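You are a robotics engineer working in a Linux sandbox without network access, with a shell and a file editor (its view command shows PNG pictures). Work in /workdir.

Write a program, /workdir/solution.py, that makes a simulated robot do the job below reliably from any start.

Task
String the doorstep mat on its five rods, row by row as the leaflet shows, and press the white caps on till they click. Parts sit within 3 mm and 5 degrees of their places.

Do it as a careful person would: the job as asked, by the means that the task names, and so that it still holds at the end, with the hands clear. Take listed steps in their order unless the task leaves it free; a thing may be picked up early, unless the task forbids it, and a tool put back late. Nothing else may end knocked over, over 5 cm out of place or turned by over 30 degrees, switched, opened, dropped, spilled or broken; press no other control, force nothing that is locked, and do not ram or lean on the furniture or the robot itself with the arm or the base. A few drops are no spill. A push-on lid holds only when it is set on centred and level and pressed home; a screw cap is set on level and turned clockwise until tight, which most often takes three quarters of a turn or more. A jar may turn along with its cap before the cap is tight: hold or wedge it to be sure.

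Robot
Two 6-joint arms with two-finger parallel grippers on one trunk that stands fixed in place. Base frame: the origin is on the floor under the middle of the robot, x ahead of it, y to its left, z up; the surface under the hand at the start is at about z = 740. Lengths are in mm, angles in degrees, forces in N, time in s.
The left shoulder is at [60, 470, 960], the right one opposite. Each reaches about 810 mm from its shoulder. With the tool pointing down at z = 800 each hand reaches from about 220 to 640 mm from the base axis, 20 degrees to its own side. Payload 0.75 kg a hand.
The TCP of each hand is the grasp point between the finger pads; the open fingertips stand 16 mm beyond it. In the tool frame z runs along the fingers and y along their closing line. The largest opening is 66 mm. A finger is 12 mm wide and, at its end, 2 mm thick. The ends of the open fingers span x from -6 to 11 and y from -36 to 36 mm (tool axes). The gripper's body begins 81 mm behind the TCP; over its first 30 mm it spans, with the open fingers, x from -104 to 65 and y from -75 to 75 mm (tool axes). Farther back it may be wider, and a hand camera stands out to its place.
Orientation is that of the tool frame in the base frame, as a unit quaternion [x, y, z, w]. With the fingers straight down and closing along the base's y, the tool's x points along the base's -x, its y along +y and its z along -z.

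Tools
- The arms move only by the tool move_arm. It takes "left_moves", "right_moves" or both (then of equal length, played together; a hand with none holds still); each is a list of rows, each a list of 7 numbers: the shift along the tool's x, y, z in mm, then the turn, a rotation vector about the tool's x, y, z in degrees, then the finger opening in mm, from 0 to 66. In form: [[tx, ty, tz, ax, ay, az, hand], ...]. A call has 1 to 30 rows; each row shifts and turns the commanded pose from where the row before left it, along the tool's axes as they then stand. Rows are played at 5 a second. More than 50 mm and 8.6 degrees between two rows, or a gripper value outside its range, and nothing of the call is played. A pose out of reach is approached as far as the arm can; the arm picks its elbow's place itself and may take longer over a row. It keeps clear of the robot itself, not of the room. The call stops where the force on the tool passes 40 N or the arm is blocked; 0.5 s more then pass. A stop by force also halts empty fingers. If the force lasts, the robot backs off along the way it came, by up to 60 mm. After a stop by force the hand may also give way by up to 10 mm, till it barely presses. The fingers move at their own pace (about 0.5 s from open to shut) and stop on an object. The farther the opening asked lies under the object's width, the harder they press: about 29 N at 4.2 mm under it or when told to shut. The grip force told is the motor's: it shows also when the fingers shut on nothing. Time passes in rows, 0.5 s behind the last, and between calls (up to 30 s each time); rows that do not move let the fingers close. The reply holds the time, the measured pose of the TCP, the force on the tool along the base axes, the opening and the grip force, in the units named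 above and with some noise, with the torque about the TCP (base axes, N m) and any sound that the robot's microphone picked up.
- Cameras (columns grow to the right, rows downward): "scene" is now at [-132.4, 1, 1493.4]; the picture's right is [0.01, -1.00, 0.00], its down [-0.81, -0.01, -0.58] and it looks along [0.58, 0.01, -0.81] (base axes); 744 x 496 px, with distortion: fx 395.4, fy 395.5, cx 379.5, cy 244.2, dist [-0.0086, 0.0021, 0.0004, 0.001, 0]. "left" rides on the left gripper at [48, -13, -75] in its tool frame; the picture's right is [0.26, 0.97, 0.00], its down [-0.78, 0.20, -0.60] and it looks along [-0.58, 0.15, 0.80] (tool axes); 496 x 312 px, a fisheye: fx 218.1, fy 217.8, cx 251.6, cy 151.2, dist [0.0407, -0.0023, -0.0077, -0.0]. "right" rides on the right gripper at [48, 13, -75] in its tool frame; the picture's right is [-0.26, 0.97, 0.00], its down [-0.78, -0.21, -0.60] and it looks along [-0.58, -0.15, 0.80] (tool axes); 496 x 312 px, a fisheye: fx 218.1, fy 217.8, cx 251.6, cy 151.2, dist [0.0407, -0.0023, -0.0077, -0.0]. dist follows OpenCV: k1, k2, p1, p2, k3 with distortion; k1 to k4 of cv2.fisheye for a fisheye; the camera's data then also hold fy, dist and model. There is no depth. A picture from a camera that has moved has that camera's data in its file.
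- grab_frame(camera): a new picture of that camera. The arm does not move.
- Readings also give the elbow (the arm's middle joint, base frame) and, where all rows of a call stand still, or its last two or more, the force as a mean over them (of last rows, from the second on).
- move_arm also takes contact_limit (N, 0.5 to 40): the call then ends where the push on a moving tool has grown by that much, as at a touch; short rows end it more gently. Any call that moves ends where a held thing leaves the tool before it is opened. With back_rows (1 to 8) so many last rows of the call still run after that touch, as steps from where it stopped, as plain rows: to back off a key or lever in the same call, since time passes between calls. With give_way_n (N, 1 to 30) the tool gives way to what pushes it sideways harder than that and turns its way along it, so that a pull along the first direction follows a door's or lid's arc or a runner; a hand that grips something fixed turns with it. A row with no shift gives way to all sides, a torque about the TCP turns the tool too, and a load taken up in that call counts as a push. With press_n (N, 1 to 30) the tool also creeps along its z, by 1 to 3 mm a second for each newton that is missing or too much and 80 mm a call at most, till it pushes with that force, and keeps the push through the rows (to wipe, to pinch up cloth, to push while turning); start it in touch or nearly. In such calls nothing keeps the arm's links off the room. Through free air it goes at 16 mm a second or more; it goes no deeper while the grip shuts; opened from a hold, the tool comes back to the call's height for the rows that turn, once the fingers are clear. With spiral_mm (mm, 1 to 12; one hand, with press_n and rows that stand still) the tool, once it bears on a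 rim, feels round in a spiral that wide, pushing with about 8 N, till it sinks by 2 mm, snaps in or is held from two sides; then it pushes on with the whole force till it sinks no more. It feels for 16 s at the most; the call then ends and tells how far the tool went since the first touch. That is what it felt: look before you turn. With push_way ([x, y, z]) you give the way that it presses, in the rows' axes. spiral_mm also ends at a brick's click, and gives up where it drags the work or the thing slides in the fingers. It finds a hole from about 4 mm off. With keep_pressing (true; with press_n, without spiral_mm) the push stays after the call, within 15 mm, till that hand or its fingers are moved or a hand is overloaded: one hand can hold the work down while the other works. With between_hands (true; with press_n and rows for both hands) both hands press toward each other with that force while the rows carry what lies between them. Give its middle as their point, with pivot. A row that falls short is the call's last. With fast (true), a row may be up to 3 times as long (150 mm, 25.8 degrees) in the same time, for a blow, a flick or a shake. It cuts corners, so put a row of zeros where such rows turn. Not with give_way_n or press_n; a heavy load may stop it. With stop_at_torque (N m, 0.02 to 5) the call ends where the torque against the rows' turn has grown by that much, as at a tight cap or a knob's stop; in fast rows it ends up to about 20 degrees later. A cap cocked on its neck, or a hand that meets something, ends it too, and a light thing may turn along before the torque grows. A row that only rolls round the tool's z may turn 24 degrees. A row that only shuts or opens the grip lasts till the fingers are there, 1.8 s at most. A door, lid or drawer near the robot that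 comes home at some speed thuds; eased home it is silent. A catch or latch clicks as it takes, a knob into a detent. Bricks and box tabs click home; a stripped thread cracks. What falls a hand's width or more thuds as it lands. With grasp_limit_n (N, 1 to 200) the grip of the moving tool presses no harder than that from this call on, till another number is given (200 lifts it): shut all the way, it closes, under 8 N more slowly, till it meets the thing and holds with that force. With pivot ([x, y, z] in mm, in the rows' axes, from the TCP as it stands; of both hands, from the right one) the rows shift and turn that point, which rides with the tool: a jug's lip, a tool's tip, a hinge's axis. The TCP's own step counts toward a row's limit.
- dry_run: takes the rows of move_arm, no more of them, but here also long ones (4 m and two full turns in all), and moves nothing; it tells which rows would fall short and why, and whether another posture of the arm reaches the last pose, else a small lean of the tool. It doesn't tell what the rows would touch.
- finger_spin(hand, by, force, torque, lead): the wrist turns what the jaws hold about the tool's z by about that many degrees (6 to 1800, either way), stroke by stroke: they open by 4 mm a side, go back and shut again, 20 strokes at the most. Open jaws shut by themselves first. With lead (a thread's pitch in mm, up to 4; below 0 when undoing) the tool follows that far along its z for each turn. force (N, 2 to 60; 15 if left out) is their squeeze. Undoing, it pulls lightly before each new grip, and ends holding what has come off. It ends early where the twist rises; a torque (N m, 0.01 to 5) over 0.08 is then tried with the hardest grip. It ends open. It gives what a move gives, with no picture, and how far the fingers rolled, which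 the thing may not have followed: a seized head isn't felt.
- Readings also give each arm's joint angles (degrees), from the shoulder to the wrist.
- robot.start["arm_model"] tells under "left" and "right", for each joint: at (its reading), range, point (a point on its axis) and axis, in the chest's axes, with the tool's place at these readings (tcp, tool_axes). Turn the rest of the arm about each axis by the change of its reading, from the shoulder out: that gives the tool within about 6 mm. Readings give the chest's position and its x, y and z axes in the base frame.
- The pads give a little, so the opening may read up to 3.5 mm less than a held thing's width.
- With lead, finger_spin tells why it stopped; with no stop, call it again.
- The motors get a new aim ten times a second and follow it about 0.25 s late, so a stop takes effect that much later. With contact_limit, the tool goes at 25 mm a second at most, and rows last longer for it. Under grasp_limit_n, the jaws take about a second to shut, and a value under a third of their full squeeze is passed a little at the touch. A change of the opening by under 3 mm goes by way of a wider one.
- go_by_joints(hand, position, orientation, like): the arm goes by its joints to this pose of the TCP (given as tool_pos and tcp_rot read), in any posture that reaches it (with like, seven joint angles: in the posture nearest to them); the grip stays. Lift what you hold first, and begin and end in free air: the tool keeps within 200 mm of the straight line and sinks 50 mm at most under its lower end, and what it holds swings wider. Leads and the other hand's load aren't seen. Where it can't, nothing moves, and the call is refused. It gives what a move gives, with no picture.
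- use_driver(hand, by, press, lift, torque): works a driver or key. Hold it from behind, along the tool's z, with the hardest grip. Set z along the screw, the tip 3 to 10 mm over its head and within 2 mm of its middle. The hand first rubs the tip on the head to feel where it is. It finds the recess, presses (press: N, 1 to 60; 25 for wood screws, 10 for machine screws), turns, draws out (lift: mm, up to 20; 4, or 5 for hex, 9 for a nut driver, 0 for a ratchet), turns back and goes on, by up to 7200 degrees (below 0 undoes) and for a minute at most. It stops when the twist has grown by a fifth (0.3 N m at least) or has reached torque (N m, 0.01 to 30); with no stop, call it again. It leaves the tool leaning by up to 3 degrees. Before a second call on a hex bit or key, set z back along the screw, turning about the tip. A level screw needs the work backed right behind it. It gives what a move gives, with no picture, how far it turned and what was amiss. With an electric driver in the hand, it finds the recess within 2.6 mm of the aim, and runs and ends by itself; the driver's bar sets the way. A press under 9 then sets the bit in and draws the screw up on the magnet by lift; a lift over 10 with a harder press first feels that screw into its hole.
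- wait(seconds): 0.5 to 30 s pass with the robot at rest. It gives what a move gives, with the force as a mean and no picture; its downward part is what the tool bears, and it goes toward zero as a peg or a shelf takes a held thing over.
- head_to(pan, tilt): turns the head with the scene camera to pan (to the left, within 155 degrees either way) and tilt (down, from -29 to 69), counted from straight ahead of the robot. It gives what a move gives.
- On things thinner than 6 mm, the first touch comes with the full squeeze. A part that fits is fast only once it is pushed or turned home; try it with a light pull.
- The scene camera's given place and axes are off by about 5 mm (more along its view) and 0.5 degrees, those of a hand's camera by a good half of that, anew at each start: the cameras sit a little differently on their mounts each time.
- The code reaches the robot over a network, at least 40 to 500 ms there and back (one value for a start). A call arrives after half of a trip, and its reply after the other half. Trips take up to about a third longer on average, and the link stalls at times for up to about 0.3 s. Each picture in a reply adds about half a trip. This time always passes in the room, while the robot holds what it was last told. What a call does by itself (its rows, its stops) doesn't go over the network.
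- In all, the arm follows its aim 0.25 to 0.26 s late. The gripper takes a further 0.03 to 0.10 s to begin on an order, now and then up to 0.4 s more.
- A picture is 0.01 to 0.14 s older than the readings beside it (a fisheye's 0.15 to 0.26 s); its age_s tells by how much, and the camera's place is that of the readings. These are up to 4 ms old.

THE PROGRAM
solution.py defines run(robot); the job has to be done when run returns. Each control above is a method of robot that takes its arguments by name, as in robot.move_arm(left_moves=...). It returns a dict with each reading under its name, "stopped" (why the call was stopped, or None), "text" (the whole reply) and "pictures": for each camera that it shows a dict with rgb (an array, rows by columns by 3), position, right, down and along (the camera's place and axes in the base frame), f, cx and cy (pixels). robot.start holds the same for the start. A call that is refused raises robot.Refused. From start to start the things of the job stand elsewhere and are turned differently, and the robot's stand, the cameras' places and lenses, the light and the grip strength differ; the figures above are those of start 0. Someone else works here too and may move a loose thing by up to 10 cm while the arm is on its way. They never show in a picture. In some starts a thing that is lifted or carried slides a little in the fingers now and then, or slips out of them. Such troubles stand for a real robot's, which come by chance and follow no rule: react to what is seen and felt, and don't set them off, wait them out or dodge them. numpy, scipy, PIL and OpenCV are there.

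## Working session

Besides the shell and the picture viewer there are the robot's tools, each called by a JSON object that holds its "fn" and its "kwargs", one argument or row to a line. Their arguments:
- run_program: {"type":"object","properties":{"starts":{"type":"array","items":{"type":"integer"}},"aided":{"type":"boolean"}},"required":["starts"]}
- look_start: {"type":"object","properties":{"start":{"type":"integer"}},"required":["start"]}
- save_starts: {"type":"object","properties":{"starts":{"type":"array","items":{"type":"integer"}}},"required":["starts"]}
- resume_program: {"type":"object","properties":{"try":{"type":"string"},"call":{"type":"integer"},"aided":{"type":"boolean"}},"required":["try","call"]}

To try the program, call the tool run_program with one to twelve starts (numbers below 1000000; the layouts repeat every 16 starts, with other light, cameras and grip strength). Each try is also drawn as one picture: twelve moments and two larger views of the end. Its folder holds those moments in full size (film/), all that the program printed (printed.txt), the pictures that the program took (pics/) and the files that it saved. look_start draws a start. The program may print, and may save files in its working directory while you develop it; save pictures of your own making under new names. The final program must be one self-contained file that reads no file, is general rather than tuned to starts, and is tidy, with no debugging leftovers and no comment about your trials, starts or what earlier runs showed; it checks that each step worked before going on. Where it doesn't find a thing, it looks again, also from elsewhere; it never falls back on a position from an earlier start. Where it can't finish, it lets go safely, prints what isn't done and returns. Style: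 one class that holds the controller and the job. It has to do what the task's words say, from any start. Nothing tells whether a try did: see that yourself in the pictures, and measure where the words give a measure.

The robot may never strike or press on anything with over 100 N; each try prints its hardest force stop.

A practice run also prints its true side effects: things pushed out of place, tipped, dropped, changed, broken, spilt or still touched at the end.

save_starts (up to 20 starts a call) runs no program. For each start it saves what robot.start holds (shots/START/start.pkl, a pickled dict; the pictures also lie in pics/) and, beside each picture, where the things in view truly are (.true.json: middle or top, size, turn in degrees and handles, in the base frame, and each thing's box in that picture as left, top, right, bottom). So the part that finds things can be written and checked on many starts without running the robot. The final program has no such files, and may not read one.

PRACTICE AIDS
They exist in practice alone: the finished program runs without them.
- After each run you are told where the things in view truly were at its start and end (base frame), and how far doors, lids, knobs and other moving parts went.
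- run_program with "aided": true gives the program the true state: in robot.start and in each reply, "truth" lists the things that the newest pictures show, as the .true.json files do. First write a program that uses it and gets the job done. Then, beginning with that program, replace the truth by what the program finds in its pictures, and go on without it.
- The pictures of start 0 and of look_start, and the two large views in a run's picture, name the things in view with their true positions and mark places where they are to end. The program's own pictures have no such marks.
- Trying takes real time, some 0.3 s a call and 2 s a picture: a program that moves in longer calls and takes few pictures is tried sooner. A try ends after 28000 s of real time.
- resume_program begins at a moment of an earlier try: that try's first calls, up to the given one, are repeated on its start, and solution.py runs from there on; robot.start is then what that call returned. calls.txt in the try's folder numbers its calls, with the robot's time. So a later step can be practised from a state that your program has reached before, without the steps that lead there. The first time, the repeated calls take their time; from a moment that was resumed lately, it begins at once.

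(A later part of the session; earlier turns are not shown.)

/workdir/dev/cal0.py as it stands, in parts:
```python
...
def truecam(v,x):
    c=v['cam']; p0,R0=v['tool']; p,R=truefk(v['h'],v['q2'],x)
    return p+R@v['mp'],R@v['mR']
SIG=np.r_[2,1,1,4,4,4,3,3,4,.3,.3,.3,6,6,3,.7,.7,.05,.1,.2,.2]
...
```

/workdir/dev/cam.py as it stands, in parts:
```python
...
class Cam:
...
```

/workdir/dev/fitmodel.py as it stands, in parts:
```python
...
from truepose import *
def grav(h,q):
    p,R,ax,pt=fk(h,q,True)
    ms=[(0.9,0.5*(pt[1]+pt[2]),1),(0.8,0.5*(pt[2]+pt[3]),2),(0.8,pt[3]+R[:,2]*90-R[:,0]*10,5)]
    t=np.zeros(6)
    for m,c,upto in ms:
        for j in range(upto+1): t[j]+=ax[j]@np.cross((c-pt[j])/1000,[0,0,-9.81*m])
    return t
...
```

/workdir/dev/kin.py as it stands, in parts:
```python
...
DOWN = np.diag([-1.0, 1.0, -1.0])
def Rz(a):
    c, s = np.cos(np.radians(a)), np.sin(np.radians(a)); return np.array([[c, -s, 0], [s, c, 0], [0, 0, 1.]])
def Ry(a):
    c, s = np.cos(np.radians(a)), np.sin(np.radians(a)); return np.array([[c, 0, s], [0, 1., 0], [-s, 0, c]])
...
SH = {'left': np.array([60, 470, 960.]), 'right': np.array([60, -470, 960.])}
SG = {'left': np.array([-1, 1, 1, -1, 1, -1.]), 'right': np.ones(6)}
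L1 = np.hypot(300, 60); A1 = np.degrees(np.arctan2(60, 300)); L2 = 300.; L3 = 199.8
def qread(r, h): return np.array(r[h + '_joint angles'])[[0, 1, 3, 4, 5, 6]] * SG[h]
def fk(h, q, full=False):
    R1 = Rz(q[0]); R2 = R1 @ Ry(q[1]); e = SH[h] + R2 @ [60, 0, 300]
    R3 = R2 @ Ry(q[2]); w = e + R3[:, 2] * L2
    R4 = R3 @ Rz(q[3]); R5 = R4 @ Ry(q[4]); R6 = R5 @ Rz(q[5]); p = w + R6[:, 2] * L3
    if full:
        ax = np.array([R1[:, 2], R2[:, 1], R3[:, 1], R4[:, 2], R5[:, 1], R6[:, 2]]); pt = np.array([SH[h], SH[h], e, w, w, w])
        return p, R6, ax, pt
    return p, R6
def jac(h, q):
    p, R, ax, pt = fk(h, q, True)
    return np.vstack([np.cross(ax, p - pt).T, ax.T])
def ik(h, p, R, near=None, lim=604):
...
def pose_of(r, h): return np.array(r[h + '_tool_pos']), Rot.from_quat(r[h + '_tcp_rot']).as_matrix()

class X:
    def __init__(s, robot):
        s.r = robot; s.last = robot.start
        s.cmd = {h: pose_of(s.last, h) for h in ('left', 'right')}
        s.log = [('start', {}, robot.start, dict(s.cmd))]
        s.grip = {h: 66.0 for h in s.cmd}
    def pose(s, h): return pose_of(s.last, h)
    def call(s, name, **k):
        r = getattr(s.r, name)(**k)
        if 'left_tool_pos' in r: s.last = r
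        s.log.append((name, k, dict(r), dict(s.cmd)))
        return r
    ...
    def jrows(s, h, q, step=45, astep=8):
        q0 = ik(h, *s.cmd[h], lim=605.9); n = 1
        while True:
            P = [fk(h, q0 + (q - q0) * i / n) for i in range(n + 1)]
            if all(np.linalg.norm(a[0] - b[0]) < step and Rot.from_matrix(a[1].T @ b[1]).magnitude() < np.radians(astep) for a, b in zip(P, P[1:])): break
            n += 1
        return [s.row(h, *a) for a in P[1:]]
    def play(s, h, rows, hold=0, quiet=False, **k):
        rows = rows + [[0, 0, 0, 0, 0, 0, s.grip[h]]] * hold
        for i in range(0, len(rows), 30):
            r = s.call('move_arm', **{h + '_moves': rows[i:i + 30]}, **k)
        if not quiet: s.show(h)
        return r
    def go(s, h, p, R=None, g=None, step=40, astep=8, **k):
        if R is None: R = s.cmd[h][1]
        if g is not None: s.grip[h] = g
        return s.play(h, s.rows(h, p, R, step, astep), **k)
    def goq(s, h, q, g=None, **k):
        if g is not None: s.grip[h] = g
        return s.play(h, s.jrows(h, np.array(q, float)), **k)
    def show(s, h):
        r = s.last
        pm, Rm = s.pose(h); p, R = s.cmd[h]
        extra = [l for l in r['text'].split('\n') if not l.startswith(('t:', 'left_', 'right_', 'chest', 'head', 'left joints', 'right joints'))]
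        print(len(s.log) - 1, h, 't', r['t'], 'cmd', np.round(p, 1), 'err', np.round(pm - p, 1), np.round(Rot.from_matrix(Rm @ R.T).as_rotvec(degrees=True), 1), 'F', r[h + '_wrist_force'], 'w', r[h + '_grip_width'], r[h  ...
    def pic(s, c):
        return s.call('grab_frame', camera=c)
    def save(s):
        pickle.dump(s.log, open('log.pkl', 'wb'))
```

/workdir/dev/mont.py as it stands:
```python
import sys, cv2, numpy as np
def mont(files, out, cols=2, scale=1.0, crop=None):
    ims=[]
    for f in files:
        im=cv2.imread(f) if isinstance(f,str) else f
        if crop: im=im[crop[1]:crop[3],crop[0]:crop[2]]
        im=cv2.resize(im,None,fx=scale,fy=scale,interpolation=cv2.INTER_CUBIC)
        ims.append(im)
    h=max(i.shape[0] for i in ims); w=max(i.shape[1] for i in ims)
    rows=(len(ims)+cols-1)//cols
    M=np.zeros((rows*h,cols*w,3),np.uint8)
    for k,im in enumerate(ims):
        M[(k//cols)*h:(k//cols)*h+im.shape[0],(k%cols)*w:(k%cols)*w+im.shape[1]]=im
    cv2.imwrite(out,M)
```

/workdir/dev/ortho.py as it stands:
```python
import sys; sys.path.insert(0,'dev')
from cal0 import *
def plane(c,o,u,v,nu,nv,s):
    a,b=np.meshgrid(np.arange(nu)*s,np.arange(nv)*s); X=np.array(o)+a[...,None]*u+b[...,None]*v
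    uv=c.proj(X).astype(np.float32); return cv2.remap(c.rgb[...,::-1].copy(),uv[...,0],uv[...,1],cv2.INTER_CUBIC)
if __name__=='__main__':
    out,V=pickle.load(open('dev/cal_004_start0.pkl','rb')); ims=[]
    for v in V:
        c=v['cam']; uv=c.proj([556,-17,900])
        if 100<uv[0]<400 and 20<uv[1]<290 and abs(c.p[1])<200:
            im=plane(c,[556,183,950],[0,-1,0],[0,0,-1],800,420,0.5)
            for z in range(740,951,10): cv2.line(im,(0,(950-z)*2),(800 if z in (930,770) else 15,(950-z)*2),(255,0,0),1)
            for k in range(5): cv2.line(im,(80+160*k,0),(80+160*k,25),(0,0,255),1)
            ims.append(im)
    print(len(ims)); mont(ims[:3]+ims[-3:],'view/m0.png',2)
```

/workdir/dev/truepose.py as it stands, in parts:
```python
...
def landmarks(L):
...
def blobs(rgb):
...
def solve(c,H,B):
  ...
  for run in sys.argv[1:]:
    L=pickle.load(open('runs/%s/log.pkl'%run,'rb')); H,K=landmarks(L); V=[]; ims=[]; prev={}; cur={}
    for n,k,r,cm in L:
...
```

View /workdir/view/m0.png

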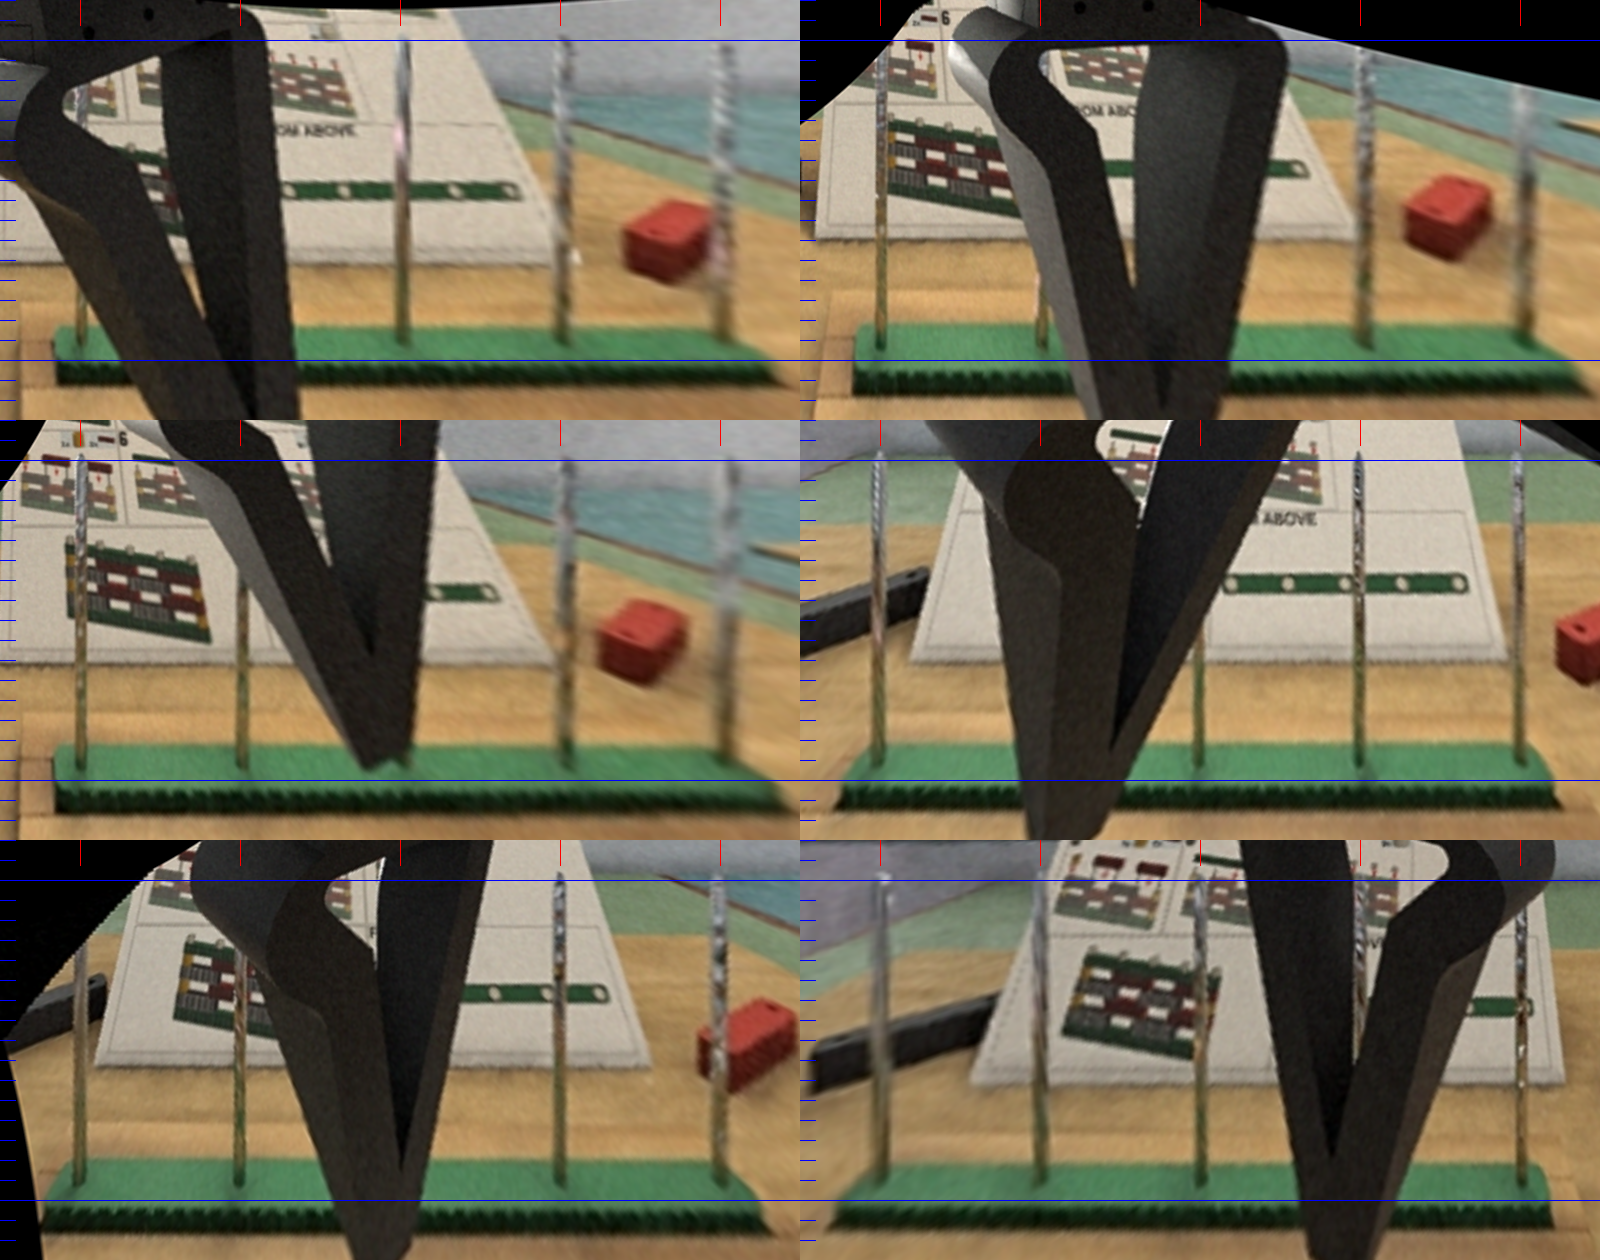

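```bash
cd /workdir; python3 - <<'EOF'
s=open('dev/cal0.py').read()
s=s.replace("return p+R@v['mp'],R@v['mR']","return p+R@(v['mp']+x[6:9]),R@Rot.from_rotvec(x[9:12],degrees=True).as_matrix()@v['mR']")
open('dev/cal0.py','w').write(s)
EOF
python3 dev/cal0.py 004_start0 004_start2 | grep -v -e fk- -e mount; python3 -c "
import sys; sys.path.insert(0,'dev')
from truepose import *
for run in ('004_start0','004_start16','004_start2'):
  H,K,V=pickle.load(open('dev/tp_%s.pkl'%run,'rb'))
  for h in ('left','right'):
    A=[v for v in V if v['h']==h]
    F=[fk(h,v['q']) for v in A]
    mp=np.array([f[1].T@(v['cam'].p-f[0]) for v,f in zip(A,F)]); mR=Rot.from_matrix([f[1].T@v['cam'].R for v,f in zip(A,F)]).mean().as_matrix()
    print(h,mp.mean(0),mp.std(0),mR.T.ravel().round(4).tolist())
    qc=np.array([ik(h,v['cam'].p-v['cam'].R@mR.T@mp.mean(0),v['cam'].R@mR.T,lim=606) for v in A]); qt=np.array([ik(h,*v['tool'],lim=606) for v in A]); q=np.array([v['q'] for v in A]); dq=np.sign([v['dq'] for v in A])
    print('  cam-joint',(qc-q).mean(0),(qc-q).std(0),((qc-q)*dq).mean(0)); print('  tool-joint',(qt-q).mean(0),(qt-q).std(0))
    T=360/4096
    print('  tick',[round(abs(np.exp(2j*np.pi*a[:,0]/T).mean()),2) for a in (qc,qt,q)])
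for s in range(16):
    d=pickle.load(open('shots/%d/start.pkl'%s,'rb')); o=[]
    for h in ('left','right'):
        m=d['arm_model'][h]; c=Cam(d['pictures'][h]); p,R=pose_of(d,h); o+=[R.T@(c.p-p),R.T@c.R[:,2],c.f,c.c]
    if s<4: print(*o)
"
```

```text
left 0 0.282 [-0.46  0.3   0.09  1.67  1.45 -2.24  3.07  0.96  0.91 -0.02 -0.31 -0.03  5.2  -1.84  1.84  0.07 -0.26 -0.01  0.02  0.1   0.13]
left 1 0.203 [-0.46  0.5  -0.02  1.66  1.57 -2.23  2.87  1.12  0.94 -0.   -0.25 -0.03  4.96 -1.75  1.08  0.04 -0.39 -0.01 -0.    0.18  0.14]
left 2 0.170 [-0.49  0.26  0.17  1.71  1.57 -2.3   2.54  1.06  0.61 -0.01 -0.21 -0.03  4.59 -1.6   0.3   0.08 -0.34  0.   -0.03 -0.12  0.04]
right 0 0.280 [ 0.46  0.66 -0.23 -1.06 -1.29  1.88  0.36 -1.01 -6.79 -0.11 -0.27  0.02 -5.84 -0.3  -1.    0.17 -0.61 -0.01 -0.01 -0.05  0.18]
right 1 0.200 [ 0.41  0.84 -0.18 -1.1  -1.32  1.76  0.4  -0.98 -7.34 -0.1  -0.22  0.02 -6.34 -0.18 -0.8   0.17 -0.56 -0.01 -0.07 -0.17 -0.15]
right 2 0.141 [ 0.36  0.69 -0.19 -1.07 -1.37  1.73  0.82 -0.86 -6.89 -0.18 -0.19  0.02 -5.55  0.76 -0.58  0.15 -0.62  0.   -0.03  0.08 -0.  ]
left 0 0.200 [ 1.85 -0.27  0.29 -5.52 -1.08  4.93  1.88 -3.57 -0.16 -0.09 -0.21  0.05 -4.17  3.62 -1.46 -0.27 -0.06  0.01 -0.07 -0.1   0.09]
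left 1 0.176 [ 1.84 -0.19  0.18 -5.55 -1.23  4.97  1.75 -3.46  0.43 -0.09 -0.17  0.05 -4.01  3.62 -0.02 -0.25 -0.04  0.01 -0.03  0.12  0.15]
left 2 0.156 [ 1.84 -0.42  0.25 -5.52 -1.11  4.96  1.51 -3.16  0.88 -0.05 -0.24  0.05 -4.72  3.32  0.22 -0.12  0.08  0.02 -0.05  0.21  0.07]
right 0 0.330 [ -1.34   0.83  -1.06   4.18  -2.25  -0.4    2.51   0.56  -1.03   0.12  -0.29  -0.   -11.41  -4.99   1.19   0.71  -0.28  -0.02   0.13  -0.07  -0.11]
right 1 0.255 [ -1.33   1.21  -0.97   4.16  -2.25  -0.44   2.8    0.64  -2.68   0.14  -0.25  -0.   -11.4   -4.68   0.34   0.77  -0.36  -0.02   0.05  -0.16  -0.1 ]
right 2 0.199 [ -1.33   0.85  -0.76   4.19  -2.3   -0.47   3.35   0.73  -2.59   0.1   -0.2   -0.   -10.34  -3.78  -0.03   0.75  -0.33  -0.     0.03  -0.16  -0.07]
left [ 48.05 -12.73 -74.25] [0.36 0.34 0.34] [0.257, 0.9664, 0.0007, -0.7751, 0.2066, -0.5971, -0.5772, 0.1529, 0.8022]
  cam-joint [ 0.03  0.05 -0.07 -0.05  0.04  0.05] [0.05 0.06 0.1  0.05 0.08 0.07] [-0.01  0.01  0.03 -0.01  0.03  0.02]
  tool-joint [ 0.   -0.1   0.11 -0.01 -0.04 -0.03] [0.04 0.04 0.06 0.08 0.07 0.08]
  tick [np.float64(0.17), np.float64(0.09), np.float64(0.23)]
right [ 48.77  13.42 -74.45] [0.48 0.8  0.25] [-0.2567, 0.9665, -0.0004, -0.7755, -0.2062, -0.5967, -0.5768, -0.1528, 0.8024]
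  cam-joint [ 0.02 -0.12  0.2  -0.   -0.04  0.02] [0.06 0.1  0.18 0.04 0.08 0.06] [ 0.01 -0.02 -0.05  0.01 -0.02 -0.01]
  tool-joint [-0.01 -0.09  0.1   0.04 -0.02  0.03] [0.04 0.04 0.07 0.09 0.07 0.11]
  tick [np.float64(0.09), np.float64(0.17), np.float64(0.16)]
left [ 48.73 -13.08 -74.49] [0.74 0.79 0.3 ] [0.2566, 0.9665, 0.0001, -0.7756, 0.2059, -0.5967, -0.5768, 0.153, 0.8025]
  cam-joint [-0.04 -0.12  0.2  -0.   -0.01 -0.04] [0.06 0.06 0.09 0.04 0.05 0.05] [ 0.    0.01  0.04  0.   -0.01 -0.01]
  tool-joint [ 0.   -0.09  0.1  -0.02 -0.03 -0.04] [0.04 0.04 0.06 0.08 0.08 0.08]
  tick [np.float64(0.17), np.float64(0.05), np.float64(0.27)]
right [ 48.02  12.68 -74.31] [0.32 0.35 0.36] [-0.2573, 0.9663, -0.0013, -0.7749, -0.2072, -0.5971, -0.5773, -0.1527, 0.8022]
  cam-joint [-0.02  0.07 -0.11  0.06  0.07 -0.05] [0.05 0.07 0.17 0.05 0.12 0.06] [-0.    0.03  0.08 -0.    0.04 -0.  ]
  tool-joint [-0.02 -0.09  0.1   0.02 -0.02  0.02] [0.04 0.05 0.07 0.08 0.07 0.09]
  tick [np.float64(0.06), np.float64(0.15), np.float64(0.19)]
left [ 48.05 -12.6  -74.11] [0.54 0.43 0.29] [0.2576, 0.9663, 0.0009, -0.7748, 0.2071, -0.5974, -0.5774, 0.1532, 0.802]
  cam-joint [ 0.08  0.03 -0.04 -0.07 -0.02  0.11] [0.05 0.05 0.09 0.05 0.06 0.06] [ 0.   -0.    0.01  0.    0.02  0.  ]
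  tool-joint [ 0.01 -0.09  0.12  0.01 -0.03 -0.05] [0.04 0.04 0.06 0.08 0.07 0.09]
  tick [np.float64(0.07), np.float64(0.09), np.float64(0.13)]
right [ 48.8   13.37 -74.44] [0.58 0.88 0.36] [-0.2562, 0.9666, 0.0006, -0.7757, -0.2052, -0.5968, -0.5768, -0.1533, 0.8024]
  cam-joint [ 0.01 -0.15  0.25 -0.05 -0.08  0.04] [0.07 0.12 0.22 0.05 0.11 0.07] [ 0.01 -0.05 -0.07 -0.   -0.03 -0.03]
  tool-joint [-0.02 -0.1   0.11  0.05 -0.04  0.01] [0.04 0.04 0.06 0.09 0.06 0.09]
  tick [np.float64(0.3), np.float64(0.1), np.float64(0.03)]
[ 47.55 -13.1  -74.32] [-0.58  0.15  0.8 ] [218.1 217.8] [251.6 151.2] [ 48.77  12.7  -74.12] [-0.58 -0.15  0.8 ] [218.1 217.8] [251.6 151.2]
[ 47.47 -12.32 -74.07] [-0.58  0.15  0.8 ] [218.1 217.8] [251.6 151.2] [ 48.67  11.85 -74.43] [-0.58 -0.15  0.8 ] [218.1 217.8] [251.6 151.2]
[ 47.37 -12.55 -74.05] [-0.58  0.15  0.8 ] [218.1 217.8] [251.6 151.2] [ 49.07  12.1  -74.11] [-0.58 -0.15  0.8 ] [218.1 217.8] [251.6 151.2]
[ 48.67 -12.16 -74.14] [-0.58  0.15  0.8 ] [218.1 217.8] [251.6 151.2] [ 47.92  12.35 -74.34] [-0.58 -0.15  0.8 ] [218.1 217.8] [251.6 151.2]
```

```bash
cd /workdir; sed -i 's/np.hypot(300, 60); A1 = np.degrees(np.arctan2(60, 300))/np.hypot(300, 59.55); A1 = np.degrees(np.arctan2(59.55, 300))/; s/R2 @ \[60, 0, 300\]/R2 @ [59.55, 0, 300]/' dev/kin.py
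python3 - <<'EOF'
s=open('/workdir/dev/kin.py').read()
s=s.replace("class X:","LOG = []\ndef say(*a): LOG.append(' '.join(str(v) for v in a))\nclass X:").replace("        print(len(s.log) - 1, h,","        say(len(s.log) - 1, h,").replace("pickle.dump(s.log, open('log.pkl', 'wb'))","pickle.dump(s.log, open('log.pkl', 'wb')); open('log.txt', 'w').write('\\n'.join(LOG) + '\\n')")
open('/workdir/dev/kin.py','w').write(s)
EOF
python3 dev/cal0.py 004_start0 | grep ' 2 '
cat dev/kin.py > solution.py; cat >> solution.py <<'EOF'

def run(robot):
    x = X(robot)
    try:
        x.go('right', [250, -520, 1050], DOWN)
        h = 'left'
        R = Rz(-90) @ Ry(-40) @ DOWN
        q0 = ik(h, [520, 90, 1000], R)
        x.goq(h, q0, g=24)
        for k in range(4):
            x.call('wait', seconds=[0.5, 1, 3, 10][k]); x.show(h)
        for j in range(6):
            st = [0.1, 0.25, 0.15, 0.15, 0.15, 0.15][j]
            for k in list(range(1, 11)) + list(range(9, -7, -1)) + list(range(-5, 1)):
                q = q0.copy(); q[j] += k * st
                x.goq(h, q, quiet=True)
                say('J', j, round(k * st, 2), np.round(qread(x.last, h) - q0, 2), np.round(ik(h, *x.pose(h), lim=606) - q0, 2), x.last['left_wrist_force'])
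        x.pic('scene')
        x.goq(h, ik(h, [400, 60, 950], R))
        for p, Ro in (([270, -10, 930], Rz(30) @ Ry(-55) @ DOWN), ([400, -80, 930], Rz(90) @ Ry(-60) @ DOWN)):
            x.goq('right', ik('right', p, Ro)); x.pic('right'); x.pic('left'); x.pic('scene')
        for a in (0, 90, -90):
            x.goq(h, ik(h, [400, 80, 920], Rz(a) @ DOWN)); x.pic('right'); x.pic('scene')
    finally:
        x.save()
EOF
```

```text
left 2 0.171 [-0.49  0.26  0.16  1.71  1.57 -2.3   2.54  1.05  0.58 -0.02 -0.21 -0.03  4.6  -1.61  0.29  0.08 -0.34  0.   -0.03 -0.12  0.03]
right 2 0.142 [ 0.37  0.7  -0.2  -1.07 -1.36  1.73  0.83 -0.85 -6.96 -0.18 -0.19  0.02 -5.52  0.76 -0.6   0.15 -0.62  0.   -0.03  0.07 -0.02]
```

{"fn": "run_program", "kwargs": {
  "starts": [0]
}}

```text
start 0: the program ran to its end; ended at 258 s after 217 calls; force stops 0; side effects: none; picture: runs/005_start0/film.png
truly, at the start (base frame, mm): black mat link middle [392.0, 174.0, 764.0], turned -12.0 degrees; black mat link middle [345.0, 262.0, 764.0], turned -40.0 degrees; round spacer middle [358.0, 472.0, 755.0], turned -46.0 degrees; red mat link middle [313.0, -248.0, 764.0], turned -118.0 degrees; red mat link middle [665.0, -311.0, 764.0], turned -67.0 degrees; round spacer middle [556.0, 247.0, 764.0], turned -109.0 degrees; black mat link middle [569.0, 305.0, 764.0], turned 13.0 degrees; black mat link middle [687.0, 262.0, 764.0], turned -53.0 degrees; round spacer middle [562.0, 466.0, 755.0], turned 136.0 degrees; red mat link middle [357.0, -45.0, 764.0], turned 119.0 degrees; red mat link middle [543.0, -387.0, 764.0], turned 42.0 degrees; round spacer middle [598.0, 413.0, 764.0], turned -80.0 degrees; long edge strip middle [481.0, 13.0, 760.0],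 turned 88.0 degrees; rod cap middle [336.0, -469.0, 758.0], turned -17.0 degrees; rod cap middle [441.0, -391.0, 758.0], turned 74.0 degrees; rod cap middle [443.0, -508.0, 749.0], turned 115.0 degrees
truly, at the end (base frame, mm): black mat link middle [392.0, 174.0, 764.0], turned -12.0 degrees; black mat link middle [345.0, 262.0, 764.0], turned -40.0 degrees; round spacer middle [358.0, 472.0, 755.0], turned -46.0 degrees; red mat link middle [313.0, -248.0, 764.0], turned -118.0 degrees; red mat link middle [665.0, -311.0, 764.0], turned -67.0 degrees; round spacer middle [556.0, 247.0, 764.0], turned -109.0 degrees; black mat link middle [569.0, 305.0, 764.0], turned 13.0 degrees; black mat link middle [687.0, 262.0, 764.0], turned -53.0 degrees; round spacer middle [562.0, 466.0, 755.0], turned 136.0 degrees; red mat link middle [357.0, -45.0, 764.0], turned 119.0 degrees; red mat link middle [543.0, -387.0, 764.0], turned 42.0 degrees; round spacer middle [598.0, 413.0, 764.0], turned -80.0 degrees; long edge strip middle [481.0, 13.0, 760.0], turned 88.0 degrees; rod cap middle [336.0, -469.0, 758.0], turned -17.0 degrees; rod cap middle [441.0, -391.0, 758.0], turned 74.0 degrees; rod cap middle [443.0, -508.0, 749.0], turned 115.0 degrees
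```

```bash
cd /workdir; R=$(ls -d runs/* | tail -1); grep -v '^J' $R/log.txt; python3 - <<EOF
import re
for j in range(6):
    o=[]
    for l in open('$R/log.txt'):
        if l.startswith('J %d'%j):
            v=[float(a) for a in re.findall(r'-?\d+\.?\d*',l)]
            o.append('%.2f:%.2f'%(v[1],v[8+j] if j<3 else v[2+j]))
    print(j,' '.join(o))
EOF
python3 -c "
import sys,glob; sys.path.insert(0,'dev')
from mont import *
f=sorted(glob.glob('$R/pics/*right.png'))[1:]+sorted(glob.glob('$R/pics/*left.png'))[1:2]
mont([cv2.imread(a)[::-1,::-1] for a in f],'view/m0.png',2,1.7)
"
```

```text
1 right t 2.5 cmd [ 250. -520. 1050.] err [ 2.5  0.7 -1.8] [ 0.8 -0.3  0.2] F [5.7, -1.8, 2.1] w 66.1 0.2 None []
2 left t 6.1 cmd [ 520.   90. 1000.] err [-3.8  0.7  3.3] [0.1 0.4 0.1] F [-10.4, 6.1, -1.3] w 23.9 0.1 None []
3 left t 7.5 cmd [ 520.   90. 1000.] err [-3.   0.4  3.4] [-0.2  0.4  0. ] F [-10.8, 5.9, -0.8] w 23.9 0.0 None []
4 left t 9.3 cmd [ 520.   90. 1000.] err [-2.6  0.4  3.6] [-0.2  0.3 -0.1] F [-8.3, 5.0, -1.4] w 23.9 0.0 None []
5 left t 13.2 cmd [ 520.   90. 1000.] err [-1.7  0.4  3.6] [-0.3  0.3 -0. ] F [-6.4, 3.9, -0.2] w 23.9 0.1 None []
6 left t 24.0 cmd [ 520.   90. 1000.] err [-0.8  0.4  3.2] [-0.3  0.1  0.1] F [-2.8, 2.5, 0.5] w 23.9 0.0 None []
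200 left t 229.3 cmd [400.  60. 950.] err [  0.7   0.5 -12.7] [ 0.7  1.3 -0.1] F [7.3, -6.5, -1.9] w 23.9 0.1 None []
201 right t 234.8 cmd [270. -10. 930.] err [ 3.9 -6.2  3. ] [-0.3 -0.4 -0.7] F [-2.2, -6.2, 1.5] w 66.1 0.1 None []
205 right t 241.3 cmd [400. -80. 930.] err [-3.  -1.3  3.3] [-0.4 -0.2  0.2] F [-5.7, -3.2, 0.5] w 66.1 0.0 None []
209 left t 246.6 cmd [400.  80. 920.] err [-1.5  0.6  4.6] [-0.7 -0.1 -0.1] F [-4.4, 5.8, -1.3] w 23.9 0.1 None []
212 left t 250.8 cmd [400.  80. 920.] err [-0.8 -0.   3.6] [-0.2 -0.2 -0.4] F [-3.2, 5.3, -1.1] w 23.9 0.1 None []
215 left t 257.2 cmd [400.  80. 920.] err [-1.6  0.4  3.2] [-0.  -0.   0.2] F [-6.6, 8.6, -1.5] w 23.9 0.0 None []
0 0.10:0.10 0.20:0.14 0.30:0.33 0.40:0.40 0.50:0.53 0.60:0.67 0.70:0.67 0.80:0.69 0.90:0.80 1.00:0.95 0.90:0.95 0.80:0.94 0.70:0.94 0.60:0.81 0.50:0.71 0.40:0.61 0.30:0.61 0.20:0.52 0.10:0.38 0.00:0.25 -0.10:0.22 -0.20:0.02 -0.30:0.00 -0.40:-0.11 -0.50:-0.14 -0.60:-0.35 -0.50:-0.35 -0.40:-0.35 -0.30:-0.30 -0.20:-0.13 -0.10:-0.12 0.00:0.01
1 0.25:0.21 0.50:0.18 0.75:0.30 1.00:0.48 1.25:0.79 1.50:0.84 1.75:1.37 2.00:1.41 2.25:1.57 2.50:1.74 2.25:1.77 2.00:1.85 1.75:1.80 1.50:1.82 1.25:1.79 1.00:1.81 0.75:1.70 0.50:1.71 0.25:1.71 0.00:1.70 -0.25:1.69 -0.50:1.64 -0.75:1.32 -1.00:1.28 -1.25:1.03 -1.50:0.71 -1.25:0.66 -1.00:0.63 -0.75:0.60 -0.50:0.53 -0.25:0.49 0.00:0.49
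2 0.15:0.06 0.30:0.21 0.45:0.68 0.60:0.76 0.75:0.87 0.90:1.06 1.05:1.59 1.20:1.80 1.35:1.62 1.50:1.69 1.35:1.80 1.20:1.83 1.05:1.66 0.90:1.64 0.75:1.30 0.60:0.86 0.45:0.86 0.30:0.66 0.15:0.67 0.00:0.62 -0.15:0.10 -0.30:-0.02 -0.45:-0.03 -0.60:-0.17 -0.75:-0.33 -0.90:-0.44 -0.75:-0.52 -0.60:-0.61 -0.45:-0.58 -0.30:0.03 -0.15:0.57 0.00:0.67
3 0.15:-0.37 0.30:-0.37 0.45:0.23 0.60:0.23 0.75:0.23 0.90:0.83 1.05:0.83 1.20:0.83 1.35:0.83 1.50:0.83 1.35:0.83 1.20:0.83 1.05:0.83 0.90:0.83 0.75:0.83 0.60:0.53 0.45:0.13 0.30:0.03 0.15:0.03 0.00:0.03 -0.15:-0.37 -0.30:-0.37 -0.45:-0.37 -0.60:-0.77 -0.75:-0.87 -0.90:-0.87 -0.75:-0.87 -0.60:-0.87 -0.45:-0.87 -0.30:-0.47 -0.15:-0.37 0.00:-0.37
4 0.15:0.39 0.30:0.39 0.45:0.39 0.60:0.19 0.75:0.19 0.90:0.99 1.05:1.09 1.20:1.09 1.35:1.09 1.50:1.19 1.35:1.19 1.20:1.19 1.05:1.19 0.90:1.29 0.75:0.89 0.60:0.89 0.45:0.89 0.30:0.89 0.15:0.39 0.00:0.39 -0.15:0.39 -0.30:0.39 -0.45:0.19 -0.60:-0.21 -0.75:-0.31 -0.90:-0.31 -0.75:-0.71 -0.60:-0.51 -0.45:-0.51 -0.30:-0.31 -0.15:-0.11 0.00:-0.11
5 0.15:-0.12 0.30:0.08 0.45:0.08 0.60:0.08 0.75:0.38 0.90:0.38 1.05:0.68 1.20:0.68 1.35:0.88 1.50:0.98 1.35:0.98 1.20:0.98 1.05:0.98 0.90:0.98 0.75:0.58 0.60:0.58 0.45:0.58 0.30:0.58 0.15:0.18 0.00:0.18 -0.15:-0.22 -0.30:-0.22 -0.45:-0.22 -0.60:-0.52 -0.75:-0.52 -0.90:-0.82 -0.75:-0.82 -0.60:-0.82 -0.45:-0.82 -0.30:-0.82 -0.15:-0.82 0.00:-0.32
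```

View /workdir/view/m0.png

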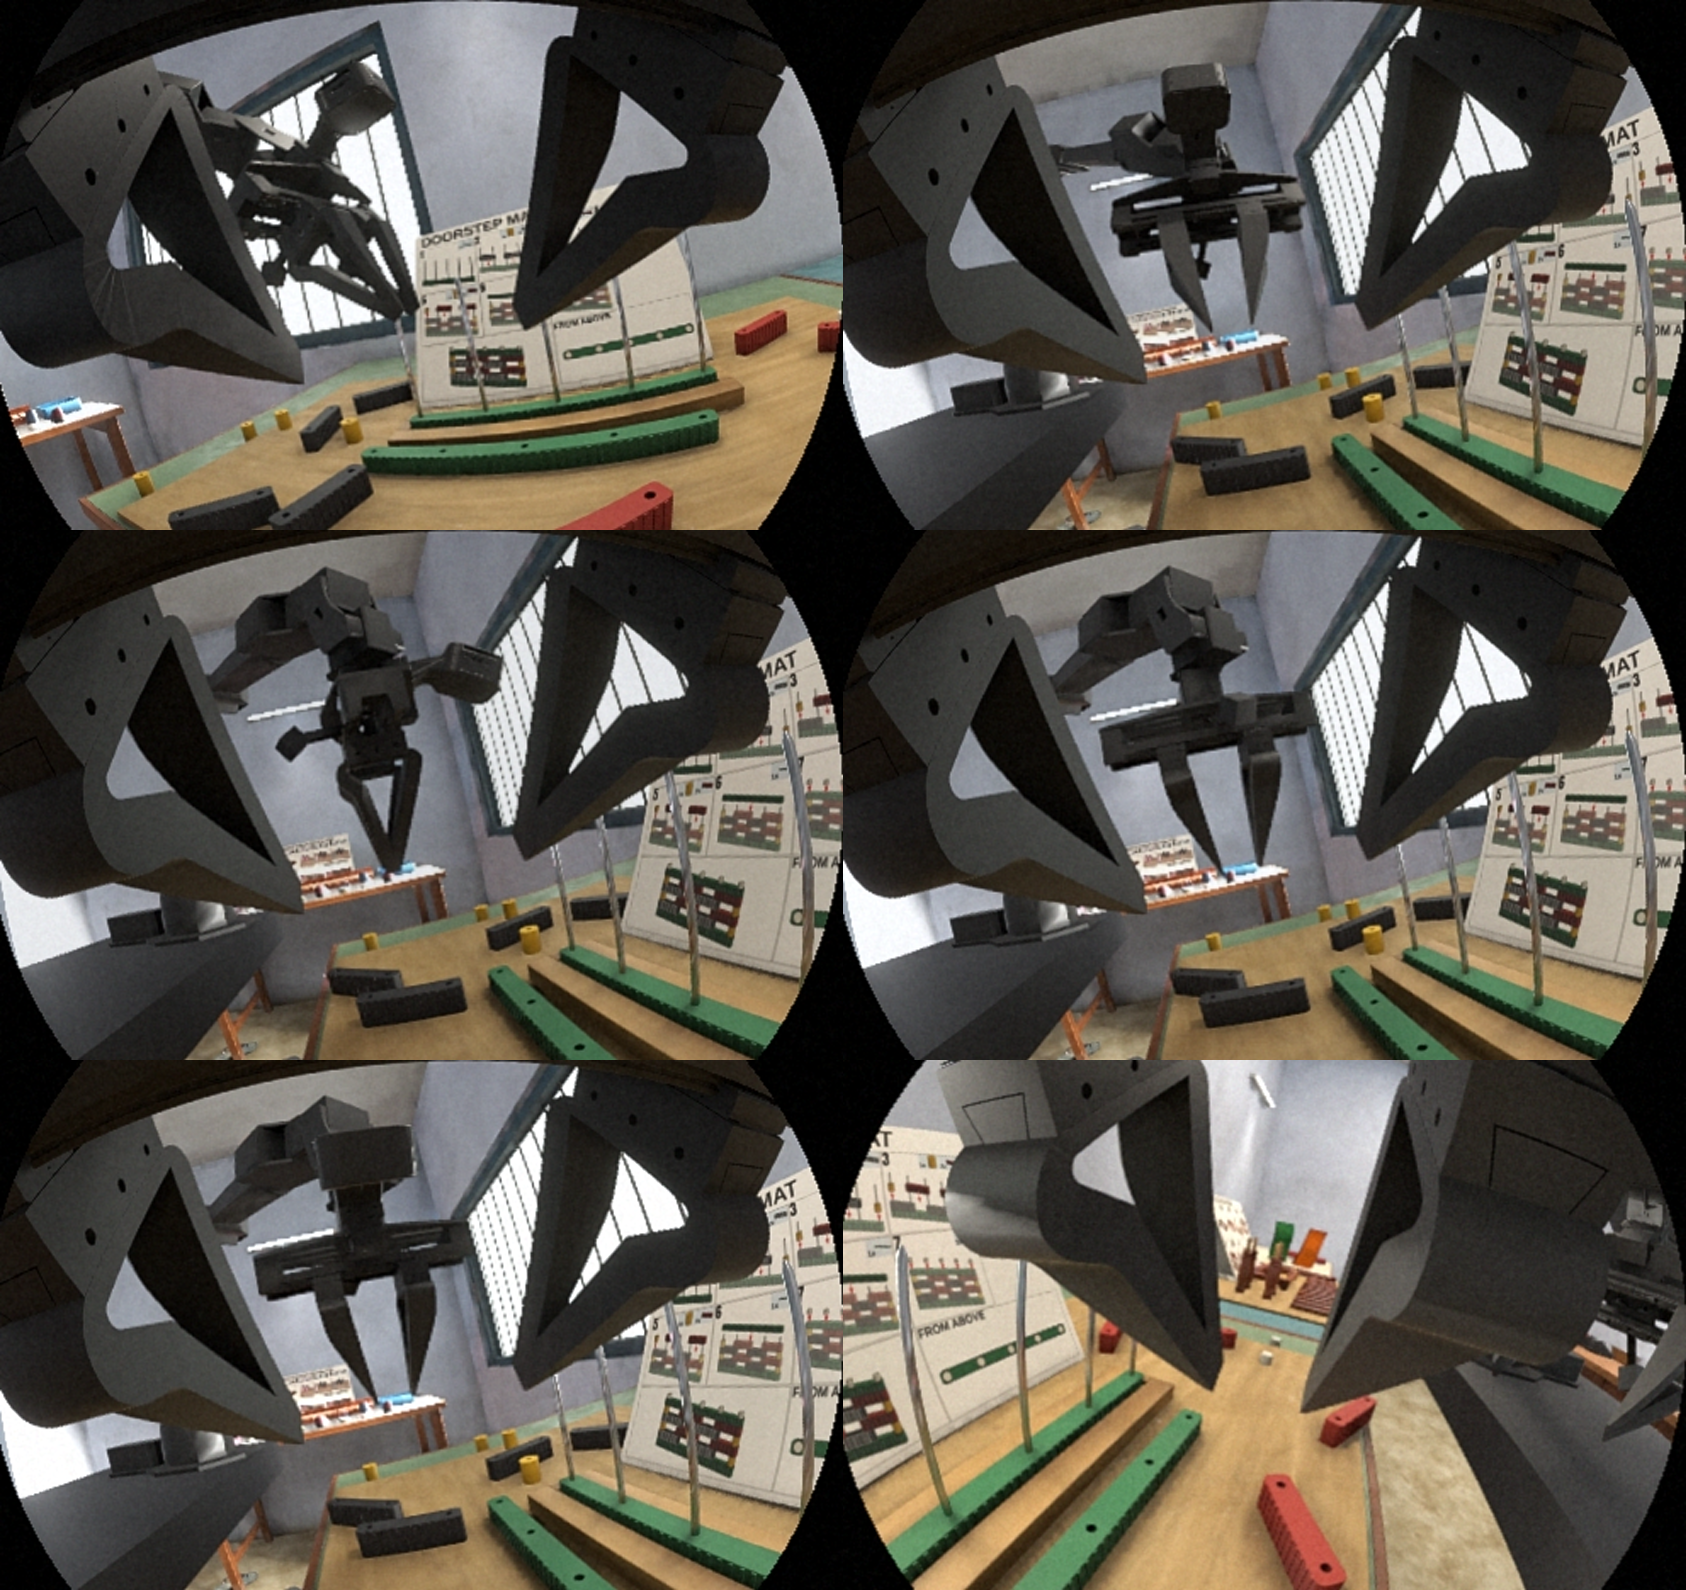

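```bash
cd /workdir; cat > dev/known0.py <<'EOF'
CAL = {'left': np.array([-0.49,0.26,0.16,1.71,1.57,-2.3,2.54,1.05,0.58,-0.02,-0.21,-0.03,4.6,-1.61,0.29,0.08,-0.34,0,-0.03,-0.12,0.03]),
       'right': np.array([0.37,0.7,-0.2,-1.07,-1.36,1.73,0.83,-0.85,-6.96,-0.18,-0.19,0.02,-5.52,0.76,-0.6,0.15,-0.62,0,-0.03,0.07,-0.02])}
def grav(h,q):
    p,R,ax,pt=fk(h,q,True)
    ms=[(0.9,0.5*(pt[1]+pt[2]),1),(0.8,0.5*(pt[2]+pt[3]),2),(0.8,pt[3]+R[:,2]*90-R[:,0]*10,5)]
    t=np.zeros(6)
    for m,c,upto in ms:
        for j in range(upto+1): t[j]+=ax[j]@np.cross((c-pt[j])/1000,[0,0,-9.81*m])
    return t
def tfk(h,q):
    x=CAL[h]; g=grav(h,q)
    p,R=fk(h,q+x[:6]+np.r_[0,x[17:21]*g[1:5],0])
    B=Rot.from_rotvec([x[15],x[16],0],degrees=True).as_matrix()
    return SH[h]+x[12:15]+B@(p-SH[h]),B@R
def tik(h,p,R):
    x=CAL[h]; B=Rot.from_rotvec([x[15],x[16],0],degrees=True).as_matrix()
    q=ik(h,SH[h]+B.T@(np.array(p,float)-SH[h]-x[12:15]),B.T@R)
    return q-x[:6]-np.r_[0,x[17:21]*grav(h,q)[1:5],0]
def qmeas(r,h):
    q=qread(r,h); tool=pose_of(r,h)
    p,R=fk(h,q); J=jac(h,q)*np.pi/180; W=np.r_[[1/0.1]*3,[1/0.001]*3]
    e=np.r_[tool[0]-p,Rot.from_matrix(tool[1]@R.T).as_rotvec()]
    return q+np.linalg.lstsq(np.vstack([J*W[:,None],np.eye(6)/0.04]),np.r_[e*W,np.zeros(6)],rcond=None)[0]
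EOF
python3 - <<'EOF'
import pickle,re
import sys; sys.path.insert(0,'/workdir/dev')
out,V=pickle.load(open('/workdir/dev/cal_004_start0.pkl','rb'))
s=open('/workdir/dev/known0.py').read()
s="CAL = {'left': np.array(%s), 'right': np.array(%s)}\n"%(out['left'].round(4).tolist(),out['right'].round(4).tolist())+s[s.index('def grav'):]
open('/workdir/dev/known0.py','w').write(s)
EOF
cat > dev/geo.py <<'EOF'
import sys; sys.path.insert(0,'dev')
from ortho import *
exec(open('dev/known0.py').read())
def views(run):
    L=pickle.load(open('runs/%s/log.pkl'%run,'rb')); V=[]
    for i,(n,k,r,cm) in enumerate(L):
        if 'left_tool_pos' in r: last=r
        if n=='grab_frame' and k['camera']!='scene':
            h=k['camera']; c=Cam(r['pictures'][h]); p0,R0=pose_of(last,h); p,R=tfk(h,qmeas(last,h)); x=CAL[h]
            c.p=p+R@(R0.T@(c.p-p0)+x[6:9]); c.R=R@Rot.from_rotvec(x[9:12],degrees=True).as_matrix()@R0.T@c.R
            V.append((h,c,last,i))
    return V
def grid(im,u0,v0,s,du=1,dv=1,step=20):
    for a in range(0,im.shape[1],int(step/s)):
        im[::4,a]=(0,255,255); cv2.putText(im,'%d'%(u0+du*a*s),(a,10),0,0.35,(0,0,255))
    for a in range(0,im.shape[0],int(step/s)):
        im[a,::4]=(0,255,255); cv2.putText(im,'%d'%(v0+dv*a*s),(0,a),0,0.35,(0,0,255))
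    return im
if __name__=='__main__':
    V=[v for v in views('005_start0') if v[0]=='right']; ims=[]
    for k,ax in ((2,0),(4,1)):
        h,c,last,_=V[k]; p,R=tfk('left',qmeas(last,'left'))
        im=plane(c,p-R[:,ax]*120-R[:,2]*240,R[:,ax],R[:,2],720,840,1/3)
        ims.append(grid((255*(im/255)**0.6).astype(np.uint8),-120,-240,1/3))
    mont(ims,'view/m0.png',2)
    out,V=pickle.load(open('dev/cal_004_start0.pkl','rb'))
    L=pickle.load(open('runs/004_start0/log.pkl','rb')); c=Cam(L[3][2]['pictures']['scene']); H,K=landmarks(L); B=blobs(cv2.resize(c.rgb,None,fx=2,fy=2,interpolation=cv2.INTER_CUBIC))/2-0.25
    s=solve(c,H,B); print(len(s[0]),s[2]-c.p,s[4]); c.p,c.R=s[2],s[3]
    f=lambda u,v:[(u+.5)/2.2-.5,(v+.5)/2.2-.5]
    print('board',[c.hit(f(*a),749) for a in ((517,268),(1199,276),(1327,635),(391,622))])
    print('table',[c.hit(f(*a),740) for a in ((470,175),(1248,184),(1467,652),(257,632))])
    print('leaf',[c.hit(f(*a),749) for a in ((684,371),(1030,375))],[[c.hit(f(*a),z) for a in ((668,96),(1057,99))] for z in (1020,1040,1060)])
    print('jig',[c.hit(f(*a),749) for a in ((690,456),(1025,460))],[c.hit(f(*a),768) for a in ((688,446),(1026,450),(696,398),(1018,402))])
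    print('robot deck',[c.hit(f(*a),z) for a in ((118,691),(1570,716)) for z in (833,)])
    for v in V:
        pass
EOF
python3 dev/geo.py
cat dev/kin.py dev/known0.py > solution.py; cat > dev/exp1.py <<'EOF'

class Y(X):
    def true(s, h): return tfk(h, qmeas(s.last, h))
    def qc(s, h): return ik(h, *s.cmd[h], lim=605.8)
    def line(s, h, p, R, step=20, bias=0, **k):
        p0, R0 = tfk(h, s.qc(h) - bias); p = np.array(p, float); n = int(np.ceil(np.linalg.norm(p - p0) / step)) or 1
        rv = Rot.from_matrix(R0.T @ R).as_rotvec(); rows = []
        for i in range(1, n + 1):
            rows += s.jrows(h, tik(h, p0 + (p - p0) * i / n, R0 @ Rot.from_rotvec(rv * i / n).as_matrix()) + bias)
        r = s.play(h, rows, **k); s.tell(h, p, R); return r
    def tell(s, h, p, R):
        pt, Rt = s.true(h); say('    true', np.round(pt, 1), 'e', np.round(pt - p, 1), np.round(Rot.from_matrix(Rt @ R.T).as_rotvec(degrees=True), 1), 'dq', np.round(qmeas(s.last, h) - s.qc(h), 2))
    def down(s, h, p, R, zs, **k):
        for z in zs:
            b = s.qc(h) - qmeas(s.last, h); b[1] = max(b[1], 0.5)
            r = s.line(h, np.array(p) + [0, 0, z], R, bias=b, **k)
            if r['stopped']: s.cmd[h] = s.pose(h); return r
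    def grasp(s, h, g):
        s.grip[h] = g; s.play(h, [], hold=2)
def G(yaw, tilt): return Rz(yaw) @ Ry(-tilt) @ DOWN
EOF
cat dev/exp1.py >> solution.py; cat >> solution.py <<'EOF'
def run(robot):
    x = Y(robot)
    try:
        h = 'left'
        x.goq('right', tik('right', [440, -10, 950], G(30, 40)))
        for c, yaw, yc, zc in (([392, 174, 766], -12, 103, 0), ([345, 262, 766], -40, 103, 30)):
            R = G(yaw, 35); c = np.array(c, float)
            x.goq(h, tik(h, c + [0, 0, 200], R), g=50)
            x.line(h, c + [0, 0, 60], R); x.pic(h)
            x.down(h, c, R, [35, 20, 0], step=8); x.pic(h)
            x.grasp(h, 0); x.pic(h)
            p, Rt = x.true(h); off = Rt.T @ (c - [0, 0, 2] - p); Ro = Rt.T @ Rz(yaw)
            say('in hand', off, Rot.from_matrix(Ro).as_euler('yxz', degrees=True))
            off[1] = 0
            x.line(h, c + [0, 0, 240], R); x.pic(h)
            R = G(-90, 35); t = np.array([556, yc, 934 + 15]) - R @ off
            x.goq(h, tik(h, t + [0, 0, 40], R))
            x.down(h, t, R, [25, 15, 8, 4], step=5); x.pic(h); x.pic('right')
            for z in (-4, -12, -25):
                x.down(h, t, R, [z], step=4); x.pic('right')
            x.pic(h)
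            if not zc:
                x.down(h, t, R, [-50, -80], step=8); x.pic('right'); x.pic(h)
            x.grasp(h, 40); x.pic('right'); x.pic(h); x.pic('scene')
            x.line(h, t + [0, 0, 40], R); x.pic('right')
            x.goq(h, tik(h, [400, 200, 1020], R))
        h = 'right'
        x.goq(h, tik(h, [400, -300, 1000], G(30, 30)))
        x.goq('left', tik('left', [420, 0, 950], G(-55, 45)), g=66)
        R = G(15, 20); c = np.array([441, -391, 767.])
        x.goq(h, tik(h, c + [0, 0, 60], R), g=40); x.pic(h)
        x.down(h, c, R, [35, 20, 8, 0], step=8); x.pic(h)
        x.grasp(h, 0); x.pic(h)
        p, Rt = x.true(h); off = Rt.T @ (c - [0, 0, 9] - p); say('in hand', off); off[1] = 0
        x.line(h, c + [0, 0, 240], R); x.pic(h)
        R = G(35, 20); t = np.array([556, -177, 934 + 9]) - R @ off
        x.goq(h, tik(h, t + [0, 0, 40], R))
        x.down(h, t, R, [25, 15, 8, 4], step=5); x.pic(h); x.pic('left')
        for z in (-4, -8, -12, -16, -20):
            x.down(h, t, R, [z], step=2); x.pic('left')
        x.pic(h); x.grasp(h, 40); x.line(h, t + [0, 0, 40], R); x.pic('left'); x.pic(h)
    finally:
        x.save()
EOF
```

```text
23 [ 0.46 -2.87  4.46] 0.10015255485414074
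board [array([853.06, 447.85, 749.  ]), array([ 854.23, -481.8 ,  749.  ]), array([ 298.02, -481.08,  749.  ]), array([295.67, 444.3 , 749.  ])]
table [array([1090.16,  578.62,  740.  ]), array([1090.2 , -613.38,  740.  ]), array([ 286.46, -619.42,  740.  ]), array([286.85, 580.33, 740.  ])]
leaf [array([656.05, 195.25, 749.  ]), array([ 657.26, -229.92,  749.  ])] [[array([ 790.84,  191.35, 1020.  ]), array([ 793.34, -224.44, 1020.  ])], [array([ 752.22,  183.27, 1040.  ]), array([ 754.62, -215.13, 1040.  ])], [array([ 713.6 ,  175.18, 1060.  ]), array([ 715.89, -205.81, 1060.  ])]]
jig [array([518.23, 172.01, 749.  ]), array([ 519.46, -208.51,  749.  ])] [array([516.44, 171.53, 768.  ]), array([ 517.68, -206.02,  768.  ]), array([591.28, 170.85, 768.  ]), array([ 592.01, -205.  ,  768.  ])]
robot deck [array([177.15, 603.26, 833.  ]), array([ 176.73, -604.88,  833.  ])]
```

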